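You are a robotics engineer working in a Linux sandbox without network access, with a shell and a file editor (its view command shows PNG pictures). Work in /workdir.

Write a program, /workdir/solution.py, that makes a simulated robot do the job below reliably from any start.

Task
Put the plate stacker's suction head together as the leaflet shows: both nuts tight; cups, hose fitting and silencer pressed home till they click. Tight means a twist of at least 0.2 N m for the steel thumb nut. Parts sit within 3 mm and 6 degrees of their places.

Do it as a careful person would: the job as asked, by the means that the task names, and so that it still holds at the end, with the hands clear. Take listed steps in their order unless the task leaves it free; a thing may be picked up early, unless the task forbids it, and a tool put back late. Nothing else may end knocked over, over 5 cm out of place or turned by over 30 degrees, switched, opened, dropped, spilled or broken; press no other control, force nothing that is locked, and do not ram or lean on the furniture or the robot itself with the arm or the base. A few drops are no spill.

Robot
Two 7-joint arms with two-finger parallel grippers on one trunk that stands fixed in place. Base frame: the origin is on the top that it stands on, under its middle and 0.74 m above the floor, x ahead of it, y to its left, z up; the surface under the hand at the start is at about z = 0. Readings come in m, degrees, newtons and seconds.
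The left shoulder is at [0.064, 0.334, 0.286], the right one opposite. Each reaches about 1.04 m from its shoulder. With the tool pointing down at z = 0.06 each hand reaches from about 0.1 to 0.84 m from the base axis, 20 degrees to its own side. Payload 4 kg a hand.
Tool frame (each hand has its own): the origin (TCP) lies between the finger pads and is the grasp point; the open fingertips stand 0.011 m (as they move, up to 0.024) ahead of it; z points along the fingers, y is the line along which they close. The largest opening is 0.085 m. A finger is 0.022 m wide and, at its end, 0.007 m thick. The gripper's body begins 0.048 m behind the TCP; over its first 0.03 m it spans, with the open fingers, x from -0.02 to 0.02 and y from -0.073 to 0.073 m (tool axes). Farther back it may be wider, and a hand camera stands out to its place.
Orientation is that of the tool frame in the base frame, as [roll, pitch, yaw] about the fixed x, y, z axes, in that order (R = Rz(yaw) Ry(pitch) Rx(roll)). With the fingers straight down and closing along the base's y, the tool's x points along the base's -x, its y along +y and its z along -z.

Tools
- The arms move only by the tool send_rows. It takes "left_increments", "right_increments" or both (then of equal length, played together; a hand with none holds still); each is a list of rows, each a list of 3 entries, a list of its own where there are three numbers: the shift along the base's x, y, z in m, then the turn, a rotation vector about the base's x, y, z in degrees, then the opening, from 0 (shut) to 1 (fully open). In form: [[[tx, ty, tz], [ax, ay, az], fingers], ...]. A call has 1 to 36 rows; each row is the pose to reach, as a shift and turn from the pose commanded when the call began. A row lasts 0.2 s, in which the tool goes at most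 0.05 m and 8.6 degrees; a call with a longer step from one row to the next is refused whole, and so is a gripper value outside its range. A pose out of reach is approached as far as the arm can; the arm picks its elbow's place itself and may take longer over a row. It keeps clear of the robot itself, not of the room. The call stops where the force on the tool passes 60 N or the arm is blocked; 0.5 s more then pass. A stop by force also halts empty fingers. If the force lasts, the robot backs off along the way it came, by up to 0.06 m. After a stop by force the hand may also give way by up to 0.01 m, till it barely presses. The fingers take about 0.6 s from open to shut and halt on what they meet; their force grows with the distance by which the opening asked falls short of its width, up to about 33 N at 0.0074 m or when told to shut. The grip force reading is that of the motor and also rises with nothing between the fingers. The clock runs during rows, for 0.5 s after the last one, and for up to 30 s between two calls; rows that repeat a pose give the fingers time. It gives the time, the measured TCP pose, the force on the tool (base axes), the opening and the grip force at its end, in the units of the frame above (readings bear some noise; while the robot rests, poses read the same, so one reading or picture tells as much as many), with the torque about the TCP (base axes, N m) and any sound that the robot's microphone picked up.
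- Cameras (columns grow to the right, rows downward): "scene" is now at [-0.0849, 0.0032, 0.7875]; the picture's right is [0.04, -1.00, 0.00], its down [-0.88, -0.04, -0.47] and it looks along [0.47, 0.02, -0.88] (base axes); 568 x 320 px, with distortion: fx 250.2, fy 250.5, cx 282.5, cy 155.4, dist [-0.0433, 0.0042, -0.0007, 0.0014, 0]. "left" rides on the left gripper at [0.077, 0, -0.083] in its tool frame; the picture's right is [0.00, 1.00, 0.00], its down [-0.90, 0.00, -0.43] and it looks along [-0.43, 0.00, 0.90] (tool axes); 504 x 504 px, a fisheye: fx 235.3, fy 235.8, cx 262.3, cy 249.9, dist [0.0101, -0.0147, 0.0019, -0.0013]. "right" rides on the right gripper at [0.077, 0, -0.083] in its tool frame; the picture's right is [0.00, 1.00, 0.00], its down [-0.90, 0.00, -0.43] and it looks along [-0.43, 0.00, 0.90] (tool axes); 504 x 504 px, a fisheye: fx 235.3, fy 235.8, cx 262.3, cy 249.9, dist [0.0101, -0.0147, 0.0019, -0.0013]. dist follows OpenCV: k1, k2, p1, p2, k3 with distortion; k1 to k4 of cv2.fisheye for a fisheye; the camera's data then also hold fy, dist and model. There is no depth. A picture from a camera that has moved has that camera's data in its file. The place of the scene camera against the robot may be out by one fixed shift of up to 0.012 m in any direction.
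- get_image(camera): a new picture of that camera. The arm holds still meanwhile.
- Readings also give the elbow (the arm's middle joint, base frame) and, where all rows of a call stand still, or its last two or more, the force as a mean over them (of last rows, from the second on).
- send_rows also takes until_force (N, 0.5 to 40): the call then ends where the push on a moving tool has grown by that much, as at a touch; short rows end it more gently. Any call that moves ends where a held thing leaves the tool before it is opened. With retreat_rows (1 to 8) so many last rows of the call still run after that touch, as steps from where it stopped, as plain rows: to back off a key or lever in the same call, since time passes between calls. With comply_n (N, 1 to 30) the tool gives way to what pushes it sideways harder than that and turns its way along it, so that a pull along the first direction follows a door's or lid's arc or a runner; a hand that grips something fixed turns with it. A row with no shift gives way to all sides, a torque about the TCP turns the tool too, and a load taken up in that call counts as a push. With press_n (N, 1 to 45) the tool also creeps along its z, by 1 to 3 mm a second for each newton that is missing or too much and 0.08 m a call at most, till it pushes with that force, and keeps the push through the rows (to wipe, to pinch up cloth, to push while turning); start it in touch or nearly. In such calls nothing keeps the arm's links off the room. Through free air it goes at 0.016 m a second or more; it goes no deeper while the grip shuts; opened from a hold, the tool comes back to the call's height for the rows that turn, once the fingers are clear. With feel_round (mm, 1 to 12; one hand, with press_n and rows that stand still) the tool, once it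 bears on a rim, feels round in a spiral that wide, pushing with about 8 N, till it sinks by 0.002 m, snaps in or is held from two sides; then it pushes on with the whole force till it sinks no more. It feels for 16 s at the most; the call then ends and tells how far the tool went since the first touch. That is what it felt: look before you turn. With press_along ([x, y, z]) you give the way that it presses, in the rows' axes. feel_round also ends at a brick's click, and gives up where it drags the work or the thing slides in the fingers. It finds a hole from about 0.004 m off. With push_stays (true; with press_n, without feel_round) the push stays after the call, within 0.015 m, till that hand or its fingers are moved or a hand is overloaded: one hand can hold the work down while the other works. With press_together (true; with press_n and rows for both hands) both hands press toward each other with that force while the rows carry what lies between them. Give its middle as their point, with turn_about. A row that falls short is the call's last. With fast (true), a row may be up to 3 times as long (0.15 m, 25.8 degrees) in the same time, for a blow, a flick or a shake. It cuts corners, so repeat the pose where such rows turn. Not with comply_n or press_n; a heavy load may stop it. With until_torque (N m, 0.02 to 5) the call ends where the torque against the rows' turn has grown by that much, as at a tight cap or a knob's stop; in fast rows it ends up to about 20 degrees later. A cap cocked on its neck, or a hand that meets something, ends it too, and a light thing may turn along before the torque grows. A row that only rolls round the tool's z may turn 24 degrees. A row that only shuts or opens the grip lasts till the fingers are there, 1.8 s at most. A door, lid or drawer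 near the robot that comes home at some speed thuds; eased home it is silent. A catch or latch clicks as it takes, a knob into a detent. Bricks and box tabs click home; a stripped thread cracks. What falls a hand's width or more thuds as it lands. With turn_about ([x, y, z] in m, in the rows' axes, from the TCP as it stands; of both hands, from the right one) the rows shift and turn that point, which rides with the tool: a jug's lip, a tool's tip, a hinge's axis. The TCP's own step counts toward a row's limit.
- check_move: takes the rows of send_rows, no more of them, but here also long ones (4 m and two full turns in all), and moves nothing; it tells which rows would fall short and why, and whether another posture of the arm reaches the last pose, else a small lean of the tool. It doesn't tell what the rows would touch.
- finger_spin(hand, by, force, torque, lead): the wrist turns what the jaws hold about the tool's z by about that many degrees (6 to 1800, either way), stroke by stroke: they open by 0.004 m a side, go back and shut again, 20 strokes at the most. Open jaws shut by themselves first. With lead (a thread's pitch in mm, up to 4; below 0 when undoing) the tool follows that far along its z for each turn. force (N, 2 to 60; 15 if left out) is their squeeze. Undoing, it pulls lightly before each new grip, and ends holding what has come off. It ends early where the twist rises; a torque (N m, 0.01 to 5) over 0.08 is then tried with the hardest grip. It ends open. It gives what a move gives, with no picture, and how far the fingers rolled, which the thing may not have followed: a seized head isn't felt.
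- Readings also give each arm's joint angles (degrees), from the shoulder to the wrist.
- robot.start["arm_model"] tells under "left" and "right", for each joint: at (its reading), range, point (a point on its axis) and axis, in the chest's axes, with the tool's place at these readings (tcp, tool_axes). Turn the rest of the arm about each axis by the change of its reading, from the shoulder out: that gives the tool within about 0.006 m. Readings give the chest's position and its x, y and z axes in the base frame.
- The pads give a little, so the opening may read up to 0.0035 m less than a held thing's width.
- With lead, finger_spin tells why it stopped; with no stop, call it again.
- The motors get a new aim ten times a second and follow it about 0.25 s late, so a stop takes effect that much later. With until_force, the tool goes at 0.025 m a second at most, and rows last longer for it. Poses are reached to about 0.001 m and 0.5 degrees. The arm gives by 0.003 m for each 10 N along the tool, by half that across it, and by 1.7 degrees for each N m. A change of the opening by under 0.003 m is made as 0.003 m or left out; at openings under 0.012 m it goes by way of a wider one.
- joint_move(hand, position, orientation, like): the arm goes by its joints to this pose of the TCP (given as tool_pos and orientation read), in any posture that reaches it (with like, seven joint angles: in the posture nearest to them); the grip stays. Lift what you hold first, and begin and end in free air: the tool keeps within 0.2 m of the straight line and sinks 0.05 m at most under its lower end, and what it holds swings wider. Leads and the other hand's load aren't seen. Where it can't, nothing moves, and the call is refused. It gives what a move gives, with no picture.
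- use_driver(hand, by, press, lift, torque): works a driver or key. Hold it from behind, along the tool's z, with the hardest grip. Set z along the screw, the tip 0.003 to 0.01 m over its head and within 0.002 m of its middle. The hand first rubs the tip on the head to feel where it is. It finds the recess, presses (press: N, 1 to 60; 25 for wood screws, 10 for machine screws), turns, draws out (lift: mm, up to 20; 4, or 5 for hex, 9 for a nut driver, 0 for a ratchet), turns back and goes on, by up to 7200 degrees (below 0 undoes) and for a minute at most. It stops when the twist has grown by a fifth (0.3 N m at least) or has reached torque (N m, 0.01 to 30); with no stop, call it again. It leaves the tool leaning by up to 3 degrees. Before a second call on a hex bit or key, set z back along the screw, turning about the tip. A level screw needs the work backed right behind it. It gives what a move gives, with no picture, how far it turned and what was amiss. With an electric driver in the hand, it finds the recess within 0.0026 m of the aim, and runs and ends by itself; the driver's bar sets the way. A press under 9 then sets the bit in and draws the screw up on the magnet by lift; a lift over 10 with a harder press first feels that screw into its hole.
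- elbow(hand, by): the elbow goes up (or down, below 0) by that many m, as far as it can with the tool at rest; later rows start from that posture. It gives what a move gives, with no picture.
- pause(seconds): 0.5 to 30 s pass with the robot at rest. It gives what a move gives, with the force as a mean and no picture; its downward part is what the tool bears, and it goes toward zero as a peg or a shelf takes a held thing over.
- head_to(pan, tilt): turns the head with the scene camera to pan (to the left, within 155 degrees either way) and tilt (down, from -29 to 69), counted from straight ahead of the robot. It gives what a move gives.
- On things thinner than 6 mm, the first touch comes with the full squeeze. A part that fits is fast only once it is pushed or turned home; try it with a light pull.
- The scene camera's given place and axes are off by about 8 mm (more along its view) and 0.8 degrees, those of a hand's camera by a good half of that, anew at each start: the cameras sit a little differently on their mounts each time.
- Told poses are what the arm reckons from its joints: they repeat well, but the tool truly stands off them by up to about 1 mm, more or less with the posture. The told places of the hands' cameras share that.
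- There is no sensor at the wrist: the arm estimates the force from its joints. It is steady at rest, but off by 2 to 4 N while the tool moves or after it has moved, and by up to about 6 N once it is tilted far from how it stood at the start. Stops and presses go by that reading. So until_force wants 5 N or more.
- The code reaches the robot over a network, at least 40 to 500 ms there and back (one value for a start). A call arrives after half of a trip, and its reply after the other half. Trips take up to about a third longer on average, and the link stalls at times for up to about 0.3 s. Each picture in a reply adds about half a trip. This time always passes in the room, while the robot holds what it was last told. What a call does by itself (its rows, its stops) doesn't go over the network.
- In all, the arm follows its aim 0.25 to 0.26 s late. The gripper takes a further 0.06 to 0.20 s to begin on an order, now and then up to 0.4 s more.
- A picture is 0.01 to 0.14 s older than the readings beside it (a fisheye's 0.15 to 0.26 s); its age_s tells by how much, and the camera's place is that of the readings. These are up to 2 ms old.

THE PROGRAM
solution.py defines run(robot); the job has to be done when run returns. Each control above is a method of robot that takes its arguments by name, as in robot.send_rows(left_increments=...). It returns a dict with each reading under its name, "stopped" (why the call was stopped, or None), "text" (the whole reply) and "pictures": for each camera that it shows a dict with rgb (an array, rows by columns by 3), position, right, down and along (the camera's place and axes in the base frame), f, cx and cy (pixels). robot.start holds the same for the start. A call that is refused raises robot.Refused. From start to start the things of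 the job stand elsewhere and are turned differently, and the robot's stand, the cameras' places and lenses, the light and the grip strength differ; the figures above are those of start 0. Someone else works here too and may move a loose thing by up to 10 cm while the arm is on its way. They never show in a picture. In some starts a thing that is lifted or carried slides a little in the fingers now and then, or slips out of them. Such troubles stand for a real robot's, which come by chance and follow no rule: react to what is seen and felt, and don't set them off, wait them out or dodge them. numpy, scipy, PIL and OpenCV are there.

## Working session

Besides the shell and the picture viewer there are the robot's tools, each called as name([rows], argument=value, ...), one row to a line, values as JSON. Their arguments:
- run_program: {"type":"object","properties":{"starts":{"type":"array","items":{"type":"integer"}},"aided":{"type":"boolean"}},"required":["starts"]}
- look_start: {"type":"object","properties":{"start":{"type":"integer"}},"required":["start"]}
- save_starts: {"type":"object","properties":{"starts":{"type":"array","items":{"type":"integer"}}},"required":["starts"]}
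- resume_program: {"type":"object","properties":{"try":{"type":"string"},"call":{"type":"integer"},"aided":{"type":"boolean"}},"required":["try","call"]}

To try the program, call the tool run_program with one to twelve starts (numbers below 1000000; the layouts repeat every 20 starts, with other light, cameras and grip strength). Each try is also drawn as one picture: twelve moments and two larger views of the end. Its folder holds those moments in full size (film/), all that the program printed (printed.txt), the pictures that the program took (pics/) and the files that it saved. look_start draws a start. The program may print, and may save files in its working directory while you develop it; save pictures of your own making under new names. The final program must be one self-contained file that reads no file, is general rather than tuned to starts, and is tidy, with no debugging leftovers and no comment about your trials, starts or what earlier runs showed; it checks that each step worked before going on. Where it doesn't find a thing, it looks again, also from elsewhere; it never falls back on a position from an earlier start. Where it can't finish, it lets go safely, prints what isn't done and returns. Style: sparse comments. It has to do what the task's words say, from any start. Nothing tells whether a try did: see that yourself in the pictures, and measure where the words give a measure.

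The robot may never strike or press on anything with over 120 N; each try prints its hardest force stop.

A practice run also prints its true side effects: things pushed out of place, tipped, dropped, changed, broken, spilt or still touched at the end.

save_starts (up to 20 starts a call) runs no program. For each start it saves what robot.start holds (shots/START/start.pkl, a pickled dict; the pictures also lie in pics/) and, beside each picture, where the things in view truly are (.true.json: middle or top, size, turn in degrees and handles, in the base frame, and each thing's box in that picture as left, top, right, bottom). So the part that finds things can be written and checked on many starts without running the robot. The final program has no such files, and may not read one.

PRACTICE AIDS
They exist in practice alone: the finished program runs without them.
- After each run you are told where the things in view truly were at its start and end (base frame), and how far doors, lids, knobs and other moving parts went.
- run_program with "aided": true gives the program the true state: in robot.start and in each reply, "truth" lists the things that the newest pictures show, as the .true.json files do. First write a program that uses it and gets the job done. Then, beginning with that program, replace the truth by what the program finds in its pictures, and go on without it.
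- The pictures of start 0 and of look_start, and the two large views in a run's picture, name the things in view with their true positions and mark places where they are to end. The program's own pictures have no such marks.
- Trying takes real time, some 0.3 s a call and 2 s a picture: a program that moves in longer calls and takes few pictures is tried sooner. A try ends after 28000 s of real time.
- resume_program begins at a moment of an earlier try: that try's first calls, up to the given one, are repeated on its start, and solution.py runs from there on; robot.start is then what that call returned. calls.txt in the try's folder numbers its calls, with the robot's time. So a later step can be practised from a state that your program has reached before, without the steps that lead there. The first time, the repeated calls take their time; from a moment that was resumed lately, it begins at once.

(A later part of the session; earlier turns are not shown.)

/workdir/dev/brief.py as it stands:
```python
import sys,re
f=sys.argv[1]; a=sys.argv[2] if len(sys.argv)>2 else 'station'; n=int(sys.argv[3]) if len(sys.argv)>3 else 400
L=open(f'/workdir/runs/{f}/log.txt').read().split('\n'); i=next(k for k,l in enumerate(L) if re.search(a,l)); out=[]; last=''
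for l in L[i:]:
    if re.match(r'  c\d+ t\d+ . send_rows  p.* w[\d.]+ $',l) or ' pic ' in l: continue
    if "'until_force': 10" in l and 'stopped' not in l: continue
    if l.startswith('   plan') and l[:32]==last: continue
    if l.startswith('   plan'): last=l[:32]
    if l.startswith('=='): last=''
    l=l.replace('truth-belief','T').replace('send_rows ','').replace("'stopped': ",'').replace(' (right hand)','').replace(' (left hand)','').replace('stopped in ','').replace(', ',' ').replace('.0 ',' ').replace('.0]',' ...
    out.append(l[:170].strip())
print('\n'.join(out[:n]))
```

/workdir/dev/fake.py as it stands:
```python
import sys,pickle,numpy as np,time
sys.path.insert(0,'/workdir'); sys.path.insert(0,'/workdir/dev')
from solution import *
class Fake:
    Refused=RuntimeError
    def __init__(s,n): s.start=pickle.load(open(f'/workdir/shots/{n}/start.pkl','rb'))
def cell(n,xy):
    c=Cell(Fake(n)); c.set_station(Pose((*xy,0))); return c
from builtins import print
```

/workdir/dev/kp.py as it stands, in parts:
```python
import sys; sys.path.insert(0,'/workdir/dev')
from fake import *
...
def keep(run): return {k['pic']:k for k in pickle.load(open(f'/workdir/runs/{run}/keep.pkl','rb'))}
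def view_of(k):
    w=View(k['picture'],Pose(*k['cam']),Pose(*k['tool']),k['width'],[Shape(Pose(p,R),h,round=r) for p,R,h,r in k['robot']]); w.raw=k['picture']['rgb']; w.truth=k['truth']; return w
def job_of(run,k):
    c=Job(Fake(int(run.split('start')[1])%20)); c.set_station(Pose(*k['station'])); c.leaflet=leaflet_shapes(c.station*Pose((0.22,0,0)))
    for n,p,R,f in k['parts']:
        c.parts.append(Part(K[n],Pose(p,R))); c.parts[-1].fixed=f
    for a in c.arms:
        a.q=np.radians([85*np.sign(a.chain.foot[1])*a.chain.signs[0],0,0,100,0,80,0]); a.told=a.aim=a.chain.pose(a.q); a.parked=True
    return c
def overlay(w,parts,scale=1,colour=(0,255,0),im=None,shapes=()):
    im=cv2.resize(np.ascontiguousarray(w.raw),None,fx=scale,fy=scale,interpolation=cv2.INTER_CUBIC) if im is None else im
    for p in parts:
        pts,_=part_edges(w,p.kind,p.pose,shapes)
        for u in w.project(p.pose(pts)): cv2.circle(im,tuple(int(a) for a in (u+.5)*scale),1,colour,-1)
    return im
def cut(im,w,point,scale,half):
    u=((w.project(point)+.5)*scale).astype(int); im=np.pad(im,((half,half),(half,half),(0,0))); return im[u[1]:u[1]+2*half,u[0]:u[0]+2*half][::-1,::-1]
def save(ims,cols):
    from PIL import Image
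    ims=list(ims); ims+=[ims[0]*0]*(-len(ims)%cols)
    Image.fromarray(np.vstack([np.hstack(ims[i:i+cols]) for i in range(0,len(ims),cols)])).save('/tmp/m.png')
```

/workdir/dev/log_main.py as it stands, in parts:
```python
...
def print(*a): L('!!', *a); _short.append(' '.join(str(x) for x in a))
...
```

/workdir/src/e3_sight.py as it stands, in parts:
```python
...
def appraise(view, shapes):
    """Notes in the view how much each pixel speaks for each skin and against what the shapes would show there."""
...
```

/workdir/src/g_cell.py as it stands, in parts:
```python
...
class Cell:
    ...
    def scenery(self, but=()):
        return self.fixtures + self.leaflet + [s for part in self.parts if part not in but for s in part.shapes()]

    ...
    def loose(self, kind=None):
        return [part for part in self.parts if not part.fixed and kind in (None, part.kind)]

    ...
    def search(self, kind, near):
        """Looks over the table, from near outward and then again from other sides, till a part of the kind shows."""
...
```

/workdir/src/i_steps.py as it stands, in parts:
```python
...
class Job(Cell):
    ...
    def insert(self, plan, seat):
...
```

```bash
cd /workdir; python dev/brief.py 020_start14 '== hose' 50; echo; python dev/brief.py 020_start18 '== hose' 50
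```

```text
== hose fitting [0 119 39.5] cpu 56
plan right seat tilt 30 short 0 low 15.3 open 31 cost 4.0
!! hose fitting: there is no clear way for the right arm
c462 t1333 r  p[-16.5 -36.7 211.9] F[-3 -2 1] w33.6 {stops so far: 1 the hardest at 60 N}
c463 t1339 r joint_mov  p[-58.2 27.3 160] F[-1 -1 2] w33.6 {stops so far: 1 the hardest at 60 N}
c464 t1341 r  p[-58.1 27.3 160] F[-1 -1 2] w84.7 {stops so far: 1 the hardest at 60 N}
c466 t1343 r  p[-57.6 28.1 159.7] F[-1 -1 2] w30.8 {stops so far: 1 the hardest at 60 N}
!! hose fitting: there is no clear way for the right arm
c467 t1346 r  p[-58.1 27.5 200.3] F[-2 -0 -0] w30.8 {stops so far: 1 the hardest at 60 N}
c468 t1348 r joint_mov  p[-99.1 92.2 159] F[-0 -2 2] w30.4 {stops so far: 1 the hardest at 60 N}
c469 t1349 r  p[-98.9 92 159.3] F[-0 -2 2] w85.1 {stops so far: 1 the hardest at 60 N}
plan left stage tilt 90 short 0 low 16.5 open 25 cost 3.4 onward 4 to [-167.2 139.6 8.3] [0.9 0.5 0. ]
c471 t1359 l  p[-201.9 778.8 342.6] F[0 1 -1] w24.9 {stops so far: 1 the hardest at 60 N}
c472 t1362 r joint_mov  p[82 -108.4 218.5] F[-0 -0 0] w85.1 {stops so far: 1 the hardest at 60 N}
c473 t1366 r joint_mov  p[32.8 -376.1 279.3] F[0 0 -0] w85.1 {stops so far: 1 the hardest at 60 N}
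c474 t1369 r joint_mov  p[-201.5 -498.1 342.7] F[-0 -1 0] w85.1 {stops so far: 1 the hardest at 60 N}
c475 t1373 l joint_mov  p[104.1 685 303.2] F[-1 1 0] w24.9 {stops so far: 1 the hardest at 60 N}
c476 t1377 l joint_mov  p[226.9 324.2 254.9] F[-2 1 -1] w24.9 {stops so far: 1 the hardest at 60 N}
c477 t1381 l joint_mov  p[-14.9 -41 198.5] F[1 1 -0] w24.9 {stops so far: 1 the hardest at 60 N}
c478 t1383 l joint_mov  p[-202.7 -83.4 78.7] F[-0 -0 -1] w24.9 {stops so far: 1 the hardest at 60 N}
measured hose fitting [-195.4 -91.4 7.9] tilt 90 share 0.76
c480 t1392 l joint_mov  p[-202.3 -83.7 79] F[0 -1 -1] w24.9 {stops so far: 1 the hardest at 60 N}
c481 t1393 l  p[-203 -83.3 79.9] F[0 -0 -1] w30.8 {stops so far: 1 the hardest at 60 N}
c482 t1394 l  p[-202.5 -83 59.4] F[-0 -0 -1] w30.8 {stops so far: 1 the hardest at 60 N}
c484 t1398 l  p[-202.9 -83.5 30.1] F[0 -0 0] w30.8 {stops so far: 1 the hardest at 60 N}
c485 t1400 l  p[-203 -83.4 30.2] F[0 -0 1] w16.3 {stops so far: 1 the hardest at 60 N}
c486 t1401 l  p[-202.4 -83.5 79.2] F[-1 1 -1] w16.3 {stops so far: 1 the hardest at 60 N}
c487 t1414 l joint_mov  p[-143.6 153.9 80.4] F[-0 0 1] w16.3 {stops so far: 1 the hardest at 60 N}
c488 t1415 l  p[-143.6 153.6 60.2] F[-1 1 0] w16.3 {stops so far: 1 the hardest at 60 N}
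c489 t1418 l {until_force: 6} p[-143.8 153.8 31.3] F[-0 1 2] w16.3 {row 11: F stops so far: 1 the hardest at 60 N}
c490 t1419 l  p[-143.5 153.4 31.3] F[-1 -0 1] w22.4 {stops so far: 1 the hardest at 60 N}
c491 t1421 l  p[-143.3 153.3 81.6] F[0 0 -1] w22.4 {stops so far: 1 the hardest at 60 N}
plan left seat tilt 40 short 0 low 14.2 open 31 cost 4.2
c492 t1424 l joint_mov  p[-39.5 202.4 131.5] F[-0 -0 -0] w22.4 {stops so far: 1 the hardest at 60 N}
c493 t1426 l joint_mov  p[131.1 100.5 172.3] F[1 1 -0] w22.4 {stops so far: 1 the hardest at 60 N}
c494 t1430 l joint_mov  p[47.5 21.2 198.2] F[1 0 -1] w22.4 {stops so far: 1 the hardest at 60 N}
c495 t1433 l joint_mov  p[-132.4 159.6 195.7] F[1 -0 -2] w22.4 {stops so far: 1 the hardest at 60 N}
c496 t1435 l joint_mov  p[-133 159.6 74.7] F[1 -1 -2] w22.4 {stops so far: 1 the hardest at 60 N}
c497 t1436 l  p[-133 159.6 74.9] F[1 -1 -2] w30.4 {stops so far: 1 the hardest at 60 N}
measured hose fitting [-148.6 147.2 8] tilt 90 share 0.75
c499 t1438 l joint_mov  p[-129.9 158 75] F[1 -1 -2] w30.4 {stops so far: 1 the hardest at 60 N}
c500 t1439 l  p[-129.8 158 54.8] F[2 -1 -2] w30.4 {stops so far: 1 the hardest at 60 N}
c502 t1443 l  p[-130.6 157.8 25.1] F[1 -0 -2] w30.4 {stops so far: 1 the hardest at 60 N}
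c503 t1444 l  p[-130.6 157.9 25.1] F[1 -0 -2] w15.6 {stops so far: 1 the hardest at 60 N}
c504 t1446 l  p[-130.4 158.3 75.5] F[0 -1 -3] w15.6 {stops so far: 1 the hardest at 60 N}
c505 t1451 l joint_mov  p[72.4 346.5 126.2] F[-0 -1 -2] w15.6 {stops so far: 1 the hardest at 60 N}
c506 t1455 l joint_mov  p[324 400.2 103.7] F[0 1 0] w15.6 {stops so far: 1 the hardest at 60 N}
c507 t1460 l joint_mov  p[243.3 400.1 77.1] F[-0 1 -1] w15.6 {stops so far: 1 the hardest at 60 N}
c508 t1463 l joint_mov  p[10.7 130.4 172.1] F[1 -1 -3] w15.6 {stops so far: 1 the hardest at 60 N}
c509 t1465 l joint_mov  p[10.6 131.1 122.1] F[1 -1 -1] w15.6 {stops so far: 1 the hardest at 60 N}

== hose fitting [0 119 39.5] cpu 60
plan right stage tilt 90 short 0 low -7 open 51 cost 2 onward 3.5 to [149.9 -56.7 8.3] [-0. -1.  0.]
!! hose fitting: it is not where it was seen
plan left seat tilt 50 short 0 low 15.6 open 31 cost 4.8
measured hose fitting [60.2 -12.5 8.2] tilt 92 share 0.72
in hand
bar offset [1 0.4 0.6]
c478 t1386 l {until_force: 8} p[17.4 129.3 94] F[1 2 1] w15.6 {row 6: F}
c479 t1404 l {press_n: 10 feel_round: 4} p[16.9 130.6 93.5] F[1 3 9] w15.6 {the left tool went since the first touch: [-0.0007 0.0011 -0.0005]}
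c480 t1405 l {until_force: 8} p[16.9 130.4 93.4] F[0 4 1] w15.6 {row 3: F}
c481 t1422 l {press_n: 10 feel_round: 4} p[16.2 131.1 93] F[3 2 6] w15.6 {the left tool went since the first touch: [-0.0009 0.0006 -0.0002]}
c482 t1423 l {until_force: 8} p[16.4 131.1 92.8] F[2 3 -0] w15.6 {row 3: F}
c483 t1440 l {press_n: 10 feel_round: 8} p[9.7 133.7 91.9] F[-0 -1 7] w15.6 {the left tool went since the first touch: [-0.0063 0.0018 -0.0009]}
left 11.4
!! hose fitting: it did not go in
c490 t1459 l {until_force: 6} p[82.9 -8 26.7] F[1 3 5] w15.6
shows False 0.16 [-0.7 -1.2 1.8]
measured hose fitting [61.8 -13.3 8.5] tilt 92 share 0.67
in hand
c510 t1497 l {until_force: 8} p[5 137.5 92.8] F[-1 3 2] w16 {row 6: F}
c511 t1515 l {press_n: 10 feel_round: 4} p[4.5 133.7 91.7] F[-0 4 14] w15.6 {the left tool went since the first touch: [-0.0004 -0.0041 -0.0012]}
c512 t1516 l {until_force: 8} p[4.7 133.8 91.5] F[-0 2 1] w15.6 {row 3: F}
c513 t1523 l {press_n: 10 feel_round: 4} p[3.6 130.2 85.2] F[-1 3 2] w15.6 {row 5: it sank and bears again or is held from two sides the left tool went since the first
c514 t1524 l {until_force: 8} p[3.6 130.2 85.2] F[0 4 2] w15.6 {row 3: F}
c515 t1539 l {press_n: 10 feel_round: 8} p[2.9 133.4 81.9] F[-1 2 3] w15.6 {row 5: it sank and bears again or is held from two sides the left tool went since the first
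left 2.8
c516 t1540 l {press_n: 12} p[3.4 134 80] F[1 4 8] w15.6
c517 t1542 l {press_n: 18} p[3.4 134.2 79.5] F[2 6 16] w15.6
c518 t1544 l {press_n: 24} p[3.3 134.5 78.9] F[2 7 23] w15.6
c519 t1545 l {press_n: 30} p[3.4 134.7 78.6] F[2 8 30] w15.6
shows False 0.32 [0.3 -0.1 0.2]
c529 t1569 r {until_force: 8} p[0.6 119.5 101.7] F[-1 2 4] w0 {row 13: F}
c530 t1570 r {press_n: 14} p[0.5 119.7 101.5] F[-1 -1 14] w0
c531 t1572 r {press_n: 22} p[0.4 120.1 101.3] F[-3 -4 22] w0
c532 t1574 r {press_n: 30} p[0.2 120.1 100.3] F[-4 -7 29] w0 {heard: snap}
== silencer [0 -119 39.5] cpu 79
plan right stage tilt 90 short 0 low 8.5 open 30 cost 0.3 onward 3.9 to [124.7 -322.1 8] [0. 1. 0.]
measured silencer [102.9 30.9 8.7] tilt 90 share 0.71
c546 t1602 r {until_force: 6} p[124.9 -302.7 27.2] F[-3 -1 3] w16.3 {row 11: F}
plan right seat tilt 30 short 4.7 low 9 open 30 cost 3.8
measured silencer [124.8 -300.1 8.6] tilt 90 share 0.63
in hand
c565 t1633 r {until_force: 8} p[10.6 -130.1 78.8] F[-0 2 2] w16.3
left -1.8
shows True 0.69 [0.3 -0.9 1.8]
c572 t1645 r {until_force: 8} p[0.2 -118.5 109.8] F[1 -2 4] w0 {row 13: F}
c573 t1646 r {press_n: 14} p[0.1 -118 109.6] F[1 -4 14] w0
c574 t1648 r {press_n: 22} p[0.8 -117.1 109.3] F[-0 -6 22] w0
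c575 t1650 r {press_n: 30} p[0.5 -117.9 108.4] F[-2 -9 30] w0 {heard: snap}
!! The suction head is assembled.
```

```bash
cd /workdir; grep -n -B14 -A12 -m1 'stops so far' runs/020_start14/log.txt | cut -c1-330; echo; sed -n 105,135p runs/020_start11/log.txt | cut -c1-260
```

```text
243-   plan right seat tilt 0 short 0.0 low 4.0 open 39 cost 0.1
244-  c268 t520 r send_rows  p[126.6, -124.7, 57.9] F[-2.0, 0.0, 2.0] w39.1 
245-  c269 t522 r send_rows {'until_force': 10} p[126.9, -124.9, 27.9] F[0.0, -1.0, 1.0] w39.1 
246-  c270 t523 r send_rows  p[127.1, -124.8, 28.2] F[-0.0, -1.0, 2.0] w39.1 
247-  c271 t524 r send_rows  p[127.1, -124.8, 28.2] F[0.0, -1.0, 1.0] w25.6 
248-  c272 t526 r send_rows  p[126.4, -124.8, 77.9] F[-1.0, -0.0, -1.0] w25.6 
249-  c275 pic 57 right
250-   in hand truth-belief [-1.3, 0.7, 0.6] tilt 0
251-  c276 t532 r send_rows  p[0.2, 78.0, 125.6] F[0.0, -1.0, 0.0] w25.6 
252-  c277 t535 r send_rows {'until_force': 8} p[0.0, 77.7, 108.4] F[-1.0, -0.0, 2.0] w25.6 {'stopped': 'stopped in row 7 (right hand): F'}
253-   left 0.5
254-  c278 t584 r finger_sp {'by': 720, 'lead': 1.25, 'torque': 0.45} p[0.2, 77.2, 106.0] F[-1.0, -1.0, 1.0] w38.4 {'fingers rolled': '720.0', 'strokes': '5'}
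255-  c279 t585 r send_rows  p[0.2, 77.2, 105.9] F[-1.0, -1.0, 1.0] w38.4 
256-  c280 t590 r send_rows  p[-0.4, 75.8, 105.7] F[-1.0, -1.0, 1.0] w38.4 {'right hand out of reach, approached as far as the arm can': 'row 18 (row 18: joint 6, 7 at its end (1 is at the shoulder); short by 0.002 m and 3.0 degrees)'}
257:  c281 t614 r finger_sp {'by': 720, 'lead': 1.25, 'torque': 0.45} p[-8.1, 80.6, 96.4] F[-1.0, -0.0, 1.0] w27.9 {'stopped': 'the force on the tool passed its limit at 60 N (the readings are from after the stop)', 'stops so far': '1, the hardest at 60 N', 'fingers rolled': '160.0', 'strokes': '2'}
258-  c282 t614 r send_rows  p[-7.3, 80.1, 96.4] F[-0.0, 0.0, -1.0] w37.2 {'stops so far': '1, the hardest at 60 N'}
259-  c283 t618 r send_rows  p[0.4, 77.4, 104.1] F[-1.0, -2.0, 1.0] w37.2 {'stops so far': '1, the hardest at 60 N'}
260-  c284 t667 r finger_sp {'by': 720, 'lead': 1.25, 'torque': 0.45} p[0.2, 77.4, 101.2] F[-1.0, 1.0, -0.0] w35.9 {'stops so far': '1, the hardest at 60 N', 'fingers rolled': '720.0', 'strokes': '5'}
261-  c285 t668 r send_rows  p[0.2, 77.4, 101.2] F[-1.0, 1.0, 0.0] w35.9 {'stops so far': '1, the hardest at 60 N'}
262-  c286 t673 r send_rows  p[-0.1, 76.0, 101.5] F[-0.0, 0.0, 1.0] w35.9 {'right hand out of reach, approached as far as the arm can': 'row 18 (row 18: joint 6, 7 at its end (1 is at the shoulder); short by 0.002 m and 3.0 degrees)', 'stops so far': '1, the hardest at 60 N'}
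263-  c287 t737 r finger_sp {'by': 720, 'lead': 1.25, 'torque': 0.45} p[0.5, 77.7, 100.7] F[-1.0, -0.0, 0.0] w38.4 {'stopped': 'the twist at the wrist rose to the torque asked for', 'stops so far': '1, the hardest at 60 N', 'fingers rolled': '572.0', 'strokes': '6'}
264-  c288 t738 r send_rows  p[0.5, 77.7, 100.7] F[-1.0, -1.0, 0.0] w38.4 {'stops so far': '1, the hardest at 60 N'}
265-  c289 t742 r send_rows  p[0.6, 77.8, 102.8] F[-0.0, -1.0, -0.0] w38.4 {'stops so far': '1, the hardest at 60 N'}
266-  c290 t788 r finger_sp {'by': 720, 'lead': 1.25, 'torque': 0.45} p[-0.1, 78.1, 102.3] F[-1.0, -1.0, 0.0] w37.6 {'stopped': 'the twist at the wrist rose to the torque asked for', 'stops so far': '1, the hardest at 60 N', 'fingers rolled': '263.0', 'strokes': '6'}
267-  c291 t789 r send_rows  p[-0.1, 78.1, 102.3] F[-1.0, -1.0, 1.0] w37.6 {'stops so far': '1, the hardest at 60 N'}
268-  c292 t790 r send_rows  p[-0.1, 78.1, 102.3] F[-1.0, -1.0, 0.0] w30.8 {'stops so far': '1, the hardest at 60 N'}
269-  c293 t792 r send_rows  p[-0.1, 77.5, 152.6] F[-1.0, -2.0, -1.0] w30.8 {'stops so far': '1, the hardest at 60 N'}

   plan right seat tilt 30 short 4.8 low 19.4 open 36 cost 2.7
  c128 t266 r send_rows  p[-177.7, 233.9, 75.2] F[1.0, -1.0, 2.0] w35.5 
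  c129 t268 r send_rows {'until_force': 10} p[-177.4, 234.4, 46.2] F[0.0, -2.0, 0.0] w35.5 
  c130 t270 r send_rows  p[-177.4, 234.1, 45.8] F[0.0, -2.0, 0.0] w35.5 
  c131 t271 r send_rows  p[-177.4, 234.1, 45.8] F[0.0, -1.0, 0.0] w20.5 
  c132 t272 r send_rows  p[-178.0, 233.4, 96.0] F[1.0, -1.0, 0.0] w20.5 
  c134 t277 r send_rows  p[35.2, 266.9, 187.4] F[1.0, -1.0, 0.0] w20.5 
  c135 t278 r send_rows  p[10.6, 297.4, 215.9] F[2.0, -1.0, -2.0] w20.5 
  c136 t280 r send_rows  p[-11.0, 318.1, 231.4] F[1.0, -1.0, 1.0] w20.5 
  c137 t282 r send_rows  p[-32.9, 333.6, 237.4] F[1.0, -0.0, 1.0] w20.5 
  c138 t283 r send_rows  p[-11.8, 336.5, 234.7] F[0.0, 0.0, 1.0] w20.5 
  c139 t284 r send_rows  p[1.8, 340.2, 228.4] F[2.0, 0.0, 0.0] w20.5 
  c140 t285 r send_rows  p[4.9, 337.4, 218.9] F[0.0, -1.0, -0.0] w20.5 
  c141 t287 r send_rows  p[16.4, 351.7, 226.3] F[0.0, -2.0, -0.0] w20.5 
  c142 t288 r send_rows  p[13.9, 355.8, 232.0] F[3.0, -2.0, 1.0] w20.5 
  c143 t289 r send_rows  p[16.6, 369.7, 236.4] F[2.0, -0.0, 2.0] w20.5 
!! guide bush: the right arm does not get there
  c144 t291 r send_rows  p[16.9, 369.3, 276.2] F[3.0, 0.0, 0.0] w20.5 
  c145 t294 r send_rows  p[1.6, 376.0, 296.2] F[3.0, -2.0, 1.0] w20.5 
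  c147 t299 r send_rows  p[-17.1, 381.7, 291.8] F[1.0, -0.0, 1.0] w20.5 
  c151 t315 r send_rows  p[-177.6, 233.5, 76.0] F[1.0, -0.0, 1.0] w20.5 
  c152 t318 r send_rows {'until_force': 6} p[-178.3, 233.8, 45.6] F[0.0, -1.0, 3.0] w20.5 
  c153 t319 r send_rows  p[-178.0, 233.7, 43.4] F[2.0, -2.0, 0.0] w36.5 
  c154 t320 r send_rows  p[-178.7, 233.8, 93.8] F[1.0, -0.0, 0.0] w36.5 
  c158 t330 r send_rows  p[24.5, 374.0, 142.3] F[2.0, -0.0, -0.0] w84.8 
  c159 pic 25 right
   plan right seat tilt 30 short 2.8 low 21.4 open 36 cost 3.1
  c160 t333 r send_rows  p[24.5, 374.0, 142.2] F[2.0, -0.0, -0.0] w35.5 
  c164 pic 26 right
   measured guide bush [-181.5, 244.8, 15.5] tilt 0 share 0.81 truth-belief [-0.3, 0.2, 0.5] tilt 0
   plan right seat tilt 30 short 2.8 low 21.4 open 36 cost 2.9
```

```bash
cd /workdir; grep -n -A16 'measured plunger stem \[2.5' runs/020_start11/log.txt | cut -c1-400; for s in 1 2 3 5 6 8 18 19 14 12 7 11; do echo "-- $s"; grep -h '!!' runs/020_start$s/log.txt | head -8 | cut -c1-140; done
```

```text
194:   measured plunger stem [2.5, 300.9, 38.6] tilt 1 share 0.46 truth-belief [1.7, 0.1, 0.4] tilt 0
195-   plan right seat tilt 0 short 0.0 low 36.0 open 24 cost 0.2
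196-  c218 t426 r send_rows  p[2.3, 300.9, 96.4] F[2.0, 0.0, 0.0] w23.7 
197-  c219 t429 r send_rows {'until_force': 10} p[2.9, 301.0, 66.2] F[2.0, -1.0, 0.0] w23.7 
198-  c220 t430 r send_rows  p[3.0, 301.1, 66.6] F[2.0, -1.0, 0.0] w23.7 
199-  c221 t431 r send_rows  p[3.4, 301.3, 66.6] F[3.0, 0.0, 0.0] w9.9 
200-  c222 t433 r send_rows  p[2.5, 300.6, 116.4] F[1.0, 0.0, 1.0] w9.9 
201-  c225 pic 36 right
202-   in hand truth-belief [-0.4, -0.8, -1.0] tilt 1
203-  c226 t439 r send_rows  p[-16.6, 35.8, 132.4] F[1.0, -0.0, 1.0] w9.9 
204-  c227 t441 r send_rows {'until_force': 8} p[-16.5, 35.4, 122.0] F[3.0, -1.0, 2.0] w9.9 {'stopped': 'stopped in row 7 (right hand): F'}
205-  c228 t455 r send_rows {'press_n': 10, 'feel_round': 4} p[-11.5, 34.1, 109.4] F[1.0, -0.0, 1.0] w9.9 {'stopped': 'stopped in row 5 (right hand): it sank and bears again, or is held from two sides', 'the right tool went since the first touch': '[0.005, -0.0014, -0.0124]'}
206-  c229 t456 r send_rows {'until_force': 8} p[-10.7, 35.2, 108.5] F[1.0, 1.0, -1.0] w9.9 {'stopped': 'stopped in row 3 (right hand): F'}
207-  c230 t473 r send_rows {'press_n': 10, 'feel_round': 4} p[-7.2, 38.3, 101.0] F[-1.0, 3.0, 7.0] w9.9 {'the right tool went since the first touch': '[0.0031, 0.0032, -0.0067]'}
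208-  c231 t475 r send_rows {'until_force': 8} p[-6.3, 37.4, 99.8] F[1.0, -1.0, -0.0] w9.9 {'stopped': 'stopped in row 3 (right hand): F'}
209-  c232 t492 r send_rows {'press_n': 10, 'feel_round': 8} p[-1.1, 41.4, 97.7] F[-1.0, 2.0, 10.0] w9.9 {'the right tool went since the first touch': '[0.0058, 0.0036, -0.0013]'}
210-   left 3.0
-- 1
!! guide bush: the fingers did not close on it
!! The suction head is assembled.
-- 2
!! The suction head is assembled.
-- 3
!! dust filter: it is not where it was seen
!! The suction head is assembled.
-- 5
!! The suction head is assembled.
-- 6
!! The suction head is assembled.
-- 8
!! The suction head is assembled.
-- 18
!! guide bush: the fingers did not close on it
!! plunger stem: there is no way to take it
!! hose fitting: it is not where it was seen
!! hose fitting: it did not go in
!! The suction head is assembled.
-- 19
!! The suction head is assembled.
-- 14
!! hose fitting: there is no clear way for the right arm
!! hose fitting: there is no clear way for the right arm
!! The suction head is assembled.
-- 12
!! guide bush: it is not where it was seen
!! plunger stem: it is not where it was seen
!! plunger stem: there is no way to take it
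!! plunger stem: it is not where it was seen
!! plunger stem: there is no way to take it
!! plunger stem: the fingertips did not meet its top
!! plunger stem: the fingertips did not meet its top
!! plunger stem: it is not where it was seen
-- 7
!! guide bush: it slipped out of the fingers
!! thumb nut: it slipped out of the fingers
!! thumb nut: the fingers did not close on it
!! thumb nut: it slipped out of the fingers
!! thumb nut: it slipped out of the fingers
!! thumb nut: it does not get tight
!! thumb nut: none was found that can be taken
!! thumb nut: none was found that can be taken
-- 11
!! guide bush: the right arm does not get there
!! plunger stem: it is not in its seat
!! plunger stem: it is not where it was seen
!! plunger stem: the fingertips did not meet its top
!! plunger stem: none was found that can be taken
!! plunger stem: the fingertips did not meet its top
!! plunger stem: there is no way to take it
!! plunger stem: it is not where it was seen
```

```bash
cd /workdir; cat > dev/ins.py <<'E'
import sys,re,glob,collections
tot=collections.Counter(); 
for f in sorted(sum((glob.glob(f'/workdir/runs/{a}_start*/log.txt') for a in sys.argv[1:]),[])):
    kind=None; buf=[]; plan=''; hand=''; n=0
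    for l in open(f):
        if l.startswith('=='): kind=l[3:].split('[')[0]; n=0
        if l.startswith('   plan'): plan=l[8:45].strip()
        if 'in hand' in l: buf=[]; hand=l.strip()[20:]
        m=re.search(r"since the first touch': '(.*?)'",l)
        if m: buf.append([round(float(x)*1e3,1) for x in m.group(1)[1:-1].split(',')])
        if l.startswith('   left'):
            tot[kind]+=1; n+=1
            if buf and n<4: print(f.split('/')[3],kind,plan,'|',hand,buf,l.strip())
            buf=[]
print(tot)
E
python dev/ins.py 019 020
```

```text
019_start5 thumb nut  left seats True tilt 0 short 0.0 low |  [0.9, 0.3, 0.2] tilt 1 [[0.2, -0.9, -0.1], [-0.6, -1.1, 0.0], [0.3, -1.2, 0.0]] left 7.5
019_start5 thumb nut  left seats True tilt 0 short 0.0 low |  [0.8, 0.0, 0.3] tilt 1 [[0.0, -0.5, -0.3], [-0.2, -0.7, -0.6], [-1.5, -6.1, -0.3]] left 6.6
019_start9 thumb nut  right seats True tilt 0 short 0.0 low |  [1.3, 0.8, -0.1] tilt 1 [[-1.9, -0.6, -4.4]] left -0.1
020_start11 plunger stem  right seat tilt 0 short 0.0 low 36.0 |  [-0.4, -0.8, -1.0] tilt 1 [[5.0, -1.4, -12.4], [3.1, 3.2, -6.7], [5.8, 3.6, -1.3]] left 3.0
020_start12 plunger stem  left seat tilt 0 short 0.0 low 36.0 o |  [-1.1, -1.2, -0.2] tilt 0 [[-1.5, 1.5, -0.9]] left -0.8
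020_start12 thumb nut  left seat tilt 0 short 0.0 low 4.0 op |  [-1.1, -1.2, 0.4] tilt 180 [[-1.1, 0.2, -0.2]] left -1.9
020_start12 thumb nut  left seat tilt 0 short 0.0 low 4.0 op |  [-0.5, -0.3, -0.0] tilt 0 [[0.9, -0.3, -0.9], [-0.5, -1.1, -0.1], [-0.6, -6.1, -0.1]] left 6.3
020_start12 thumb nut  right seat tilt 0 short 0.0 low 4.0 o |  [-1.3, -0.6, 0.1] tilt 1 [[-0.1, -0.9, -0.3], [-0.7, -0.6, -0.3], [3.1, -2.2, -0.2]] left 6.1
020_start14 plunger stem  right seat tilt 0 short 0.0 low 36.0 |  [-1.5, 0.4, 1.0] tilt 0 [[0.1, -0.1, -25.9]] left 0.1
020_start18 thumb nut  left seat tilt 0 short 0.0 low 4.0 op |  [-0.7, -0.5, 0.5] tilt 1 [[1.2, -0.2, -4.4]] left -1.0
020_start18 hose fitting  left seat tilt 50 short 0.0 low 16.2 |  [[-0.7, 1.1, -0.5], [-0.9, 0.6, -0.2], [-6.3, 1.8, -0.9]] left 11.4
020_start18 hose fitting  left seat tilt 50 short 0.0 low 15.6 |  [[-0.4, -4.1, -1.2], [-1.4, -3.5, -6.1], [-0.5, 3.2, -3.5]] left 2.8
020_start2 plunger stem  left seat tilt 0 short 0.0 low 36.0 o |  [1.2, -2.0, -0.4] tilt 0 [[-1.8, 2.1, -1.3]] left -1.5
020_start3 suction cup  right seat tilt 0 short 0.0 low 13.0 |  [0.7, -0.2, -0.4] tilt 0 [[-1.8, -3.6, -7.4]] left 0.5
020_start7 plunger stem  left seat tilt 15 short 0.0 low 33.4 |  [3.3, 0.3, -0.7] tilt 0 [[-2.2, 0.8, -25.9]] left 0.0
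Counter({'guide bush ': 92, 'plunger stem ': 91, 'suction cup ': 62, 'thumb nut ': 58, 'dust filter ': 23, 'keeper plate ': 21, 'hose fitting ': 15, 'silencer ': 13})
```

```bash
cd /workdir; python dev/brief.py 020_start12 '== plunger' 400 | sed -n '/!!/,/== keeper/p' | head -70; echo; python dev/brief.py 020_start18 '== plunger' 400 | grep -B4 -A8 '!! plunger'
```

```text
!! plunger stem: it is not where it was seen
plan left seat tilt 0 short 0 low 36 open 24 cost 0.3
measured plunger stem [3.6 258.5 38.5] tilt 0 share 0.45 T [-0 0.2 0.5] tilt 0
in hand T [-0 0.3 -0.2] tilt 0
c217 t400 l {until_force: 8} p[16.9 -35.8 95.5] F[-0 -0 4] w9.7
left -0.3
shows True 0.57 [0.6 0.5 -0.4] T [0.4 -0.4 0.5] tilt 0
== plunger stem [-17 36 35] cpu 37
plan left drag tilt 25 short 0 low -9.3 open 0 cost 1.5 onward 20 to [193.3 239.2 11.3] [ 0.   1.  -0.1]
measured plunger stem [129.4 265 8] tilt 95 share 0.44 T [-125.9 35.7 31] tilt 0
plan None
!! plunger stem: there is no way to take it
plan left drag tilt 25 short 0 low -9.3 open 0 cost 1.4 onward 20 to [190.1 263.9 11.3] [-0.1 -1.  -0.1]
measured plunger stem [130 207.7 8.8] tilt 91 share 0.41 T [-126.4 93 30.2] tilt 0
c234 t451 l {until_force: 8} p[150.4 222.5 26] F[-2 -1 7] w0
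c236 t456 l {until_force: 25} p[204.8 252.9 26.1] F[-5 -4 8] w0
plan left seat tilt 0 short 0 low 36 open 24 cost 0.5
measured plunger stem [2.8 301.7 38.5] tilt 0 share 0.57 T [0.7 -1 0.5] tilt 0
in hand T [-1.1 -1.2 -0.2] tilt 0
c251 t479 l {until_force: 8} p[-16.5 35.5 121.3] F[0 -1 2] w10.1 {row 7: F}
c252 t497 l {press_n: 10 feel_round: 4} p[-18.4 37.4 94.5] F[1 -5 8] w9.7 {the left tool went since the first touch: [-0.0015 0.0015 -0.0009]}
c253 t498 l {until_force: 8} p[-18 37.2 94.4] F[0 -4 11] w9.7
left -0.8
shows True 0.55 [0.1 0.6 -0.7] T [-1.3 0.8 0.5] tilt 0
== plunger stem [-17 -36 35] cpu 61
plan left drag tilt 25 short 0 low -9.3 open 0 cost 2.7 onward 20 to [198.2 246.3 11.3] [-0.1  1.  -0.1]
!! plunger stem: it is not where it was seen
measured plunger stem [129.4 201.4 7.6] tilt 96 share 0.33 T [-125.8 141.3 31.4] tilt 0
plan None
!! plunger stem: there is no way to take it
plan left drag tilt 25 short 0 low -9.3 open 0 cost 5.6 onward 20 to [198.1 235.2 11.3] [-0.1  1.  -0.1]
measured plunger stem [131.5 266.9 7] tilt 94 share 0.32 T [-127.9 75.8 32] tilt 0
c277 t558 l {until_force: 8} p[150.2 292.9 26] F[-0 -2 3] w0 {row 13: F}
c279 t562 l {until_force: 25} p[204.8 323.1 26] F[-5 -4 5] w0
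measured plunger stem [131.8 212 11.4] tilt 104 share 0.42 T [-128.2 130.7 27.6] tilt 0
plan left stage tilt 120 short 0 low -1.5 open 12 cost 4.2 onward 5.3 to [-166 -53.6 11.3] [ 0.5  0.9 -0.1]
measured plunger stem [128.7 209.2 8.6] tilt 95 share 0.38 T [-125.2 133.5 30.4] tilt 0
plan left drag tilt 25 short 0 low -9.3 open 0 cost 1.5 onward 20 to [178.7 223 11.3] [-0.1  1.  -0.1]
measured plunger stem [130.3 207.7 8.8] tilt 98 share 0.36 T [-126.8 135 30.2] tilt 0
c293 t608 l {until_force: 8} p[153.3 183.6 28.2] F[-1 -1 2] w0
!! plunger stem: the fingertips did not meet its top
measured plunger stem [129.5 271.4 7.8] tilt 96 share 0.43 T [-125.9 71.3 31.2] tilt 0
c303 t630 l {until_force: 8} p[150.7 300.4 26.2] F[-1 0 3] w0
!! plunger stem: the fingertips did not meet its top
measured plunger stem [131.2 211.6 6.7] tilt 94 share 0.44 T [-127.6 131.1 32.3] tilt 0
c313 t651 l {until_force: 8} p[152.1 197.3 26.1] F[-1 -0 8] w0
c315 t656 l {until_force: 25} p[207.5 228.8 26] F[-4 -3 7] w0
!! plunger stem: it is not where it was seen
plan None
measured plunger stem [124.6 198.6 8] tilt 96 share 0.5 T [-121 144.1 31] tilt 0
plan left drag tilt 25 short 0 low -9.3 open 0 cost 7.3 onward 20 to [199.3 229.5 11.3] [-0.1  1.  -0.1]
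measured plunger stem [129.2 264 8] tilt 94 share 0.38 T [-125.7 78.7 31] tilt 0
c330 t715 l {until_force: 8} p[149.3 293.6 26.2] F[-0 -0 4] w0
!! plunger stem: the fingertips did not meet its top
plan None
measured plunger stem [128.9 201.7 7.9] tilt 96 share 0.37 T [-125.4 141 31.1] tilt 0
plan left drag tilt 25 short 0 low -9.3 open 0 cost 7.3 onward 20 to [186.1 266.5 11.4] [-0.  -1.  -0.1]
measured plunger stem [129.2 203.8 7.5] tilt 94 share 0.41 T [-125.6 138.9 31.5] tilt 0
c342 t750 l {until_force: 8} p[149.9 233.1 25.9] F[-1 -1 6] w0
!! plunger stem: the fingertips did not meet its top
measured plunger stem [130.4 267.4 7.6] tilt 98 share 0.47 T [-126.8 75.3 31.4] tilt 0
c352 t771 l {until_force: 8} p[147 310.4 26.7] F[-1 -1 1] w0
!! plunger stem: the fingertips did not meet its top
plan left seat tilt 0 short 0 low 37 open 24 cost 0.7
measured plunger stem [2.8 343.2 38.4] tilt 0 share 0.69 T [0.8 -0.5 0.6] tilt 0
in hand T [-0.7 -1.1 0.4] tilt 0
c370 t799 l {until_force: 8} p[-17.4 -35.8 96.4] F[-2 2 8] w9.7
left 0.5
shows True 0.57 [-0.2 -0 -0.4] T [-1.6 -0.2 0.5] tilt 0
== keeper plate [0 0 67] cpu 180

== plunger stem [-17 -36 35] cpu 38
plan left drag tilt 25 short 0 low -9.3 open 0 cost 1.4 onward 20 to [194.6 244.9 11.3] [-0.1  1.  -0.1]
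measured plunger stem [125.9 267.5 7.5] tilt 94 share 0.5 T [-121.7 75.3 31.5] tilt 0
plan None
!! plunger stem: there is no way to take it
plan left seat tilt 0 short 0 low 36 open 24 cost 0.6
measured plunger stem [4.1 342.2 38.8] tilt 0 share 0.83 T [0.1 0.6 0.2] tilt 0
in hand T [0.2 -0 -0.4] tilt 0
c266 t512 l {until_force: 8} p[-16.5 -36.4 96.1] F[1 1 2] w9.5 {row 14: F}
left 0.8
shows True 0.7 [0.4 -0.4 0.5] T [0.2 -0.2 0.5] tilt 0
== keeper plate [0 0 67] cpu 52
plan left seat tilt 0 short 0 low 1 open 70 cost 1.5
```

```bash
cd /workdir; cat > /tmp/a.py <<'E'
import sys; sys.path.insert(0,'/workdir/dev')
from kp import *
import re
ims=[]
def pics(run,pat):
    last=None;out=[]
    for l in open(f'/workdir/runs/{run}/log.txt'):
        m=re.search(r'pic (\d+)',l)
        if m:last=int(m.group(1))
        if re.search(pat,l): out.append(last)
    return out
for run in ('020_start12','020_start18','020_start11'):
    ks=keep(run)
    n=pics(run,r'measured plunger stem \[1[23]\d')[0]
    # first picture after which a false stem is listed
    first=min(p for p,k in ks.items() if any(x[0]=='plunger stem' and abs(x[2][2,2])<.5 and x[1][2]<.02 for x in k['parts']))
    for m in (first-1,n):
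        k=ks[m]; w=view_of(k); job=job_of(run,k); appraise(w,job.scenery(job.loose()))
        print(run,m)
        pt=job.station((0.125,0.26,0.01))
        ims.append(cut(overlay(w,[],2),w,pt,2,150))
        g=np.uint8(np.clip(np.float32(w.gain[1:].max(0))*60,0,255)); g=cv2.resize(np.dstack([g]*3),None,fx=2,fy=2,interpolation=cv2.INTER_NEAREST)
        ims.append(cut(g,w,pt,2,150))
n=pics('020_start11','shows False')
for m in n[:2]:
    k=ks[m]; w=view_of(k); job=job_of(run,k); appraise(w,job.scenery(job.loose()))
    pt=job.station((0,0.035,0.06))
    ims.append(cut(overlay(w,[],2),w,pt,2,150))
    g=np.uint8(np.clip(np.float32(w.gain[1:].max(0))*60,0,255)); g=cv2.resize(np.dstack([g]*3),None,fx=2,fy=2,interpolation=cv2.INTER_NEAREST)
    ims.append(cut(g,w,pt,2,150))
save(ims,4)
E
python /tmp/a.py
```

```text
020_start12 28
020_start12 49
020_start18 24
020_start18 55
020_start11 76
020_start11 102
```

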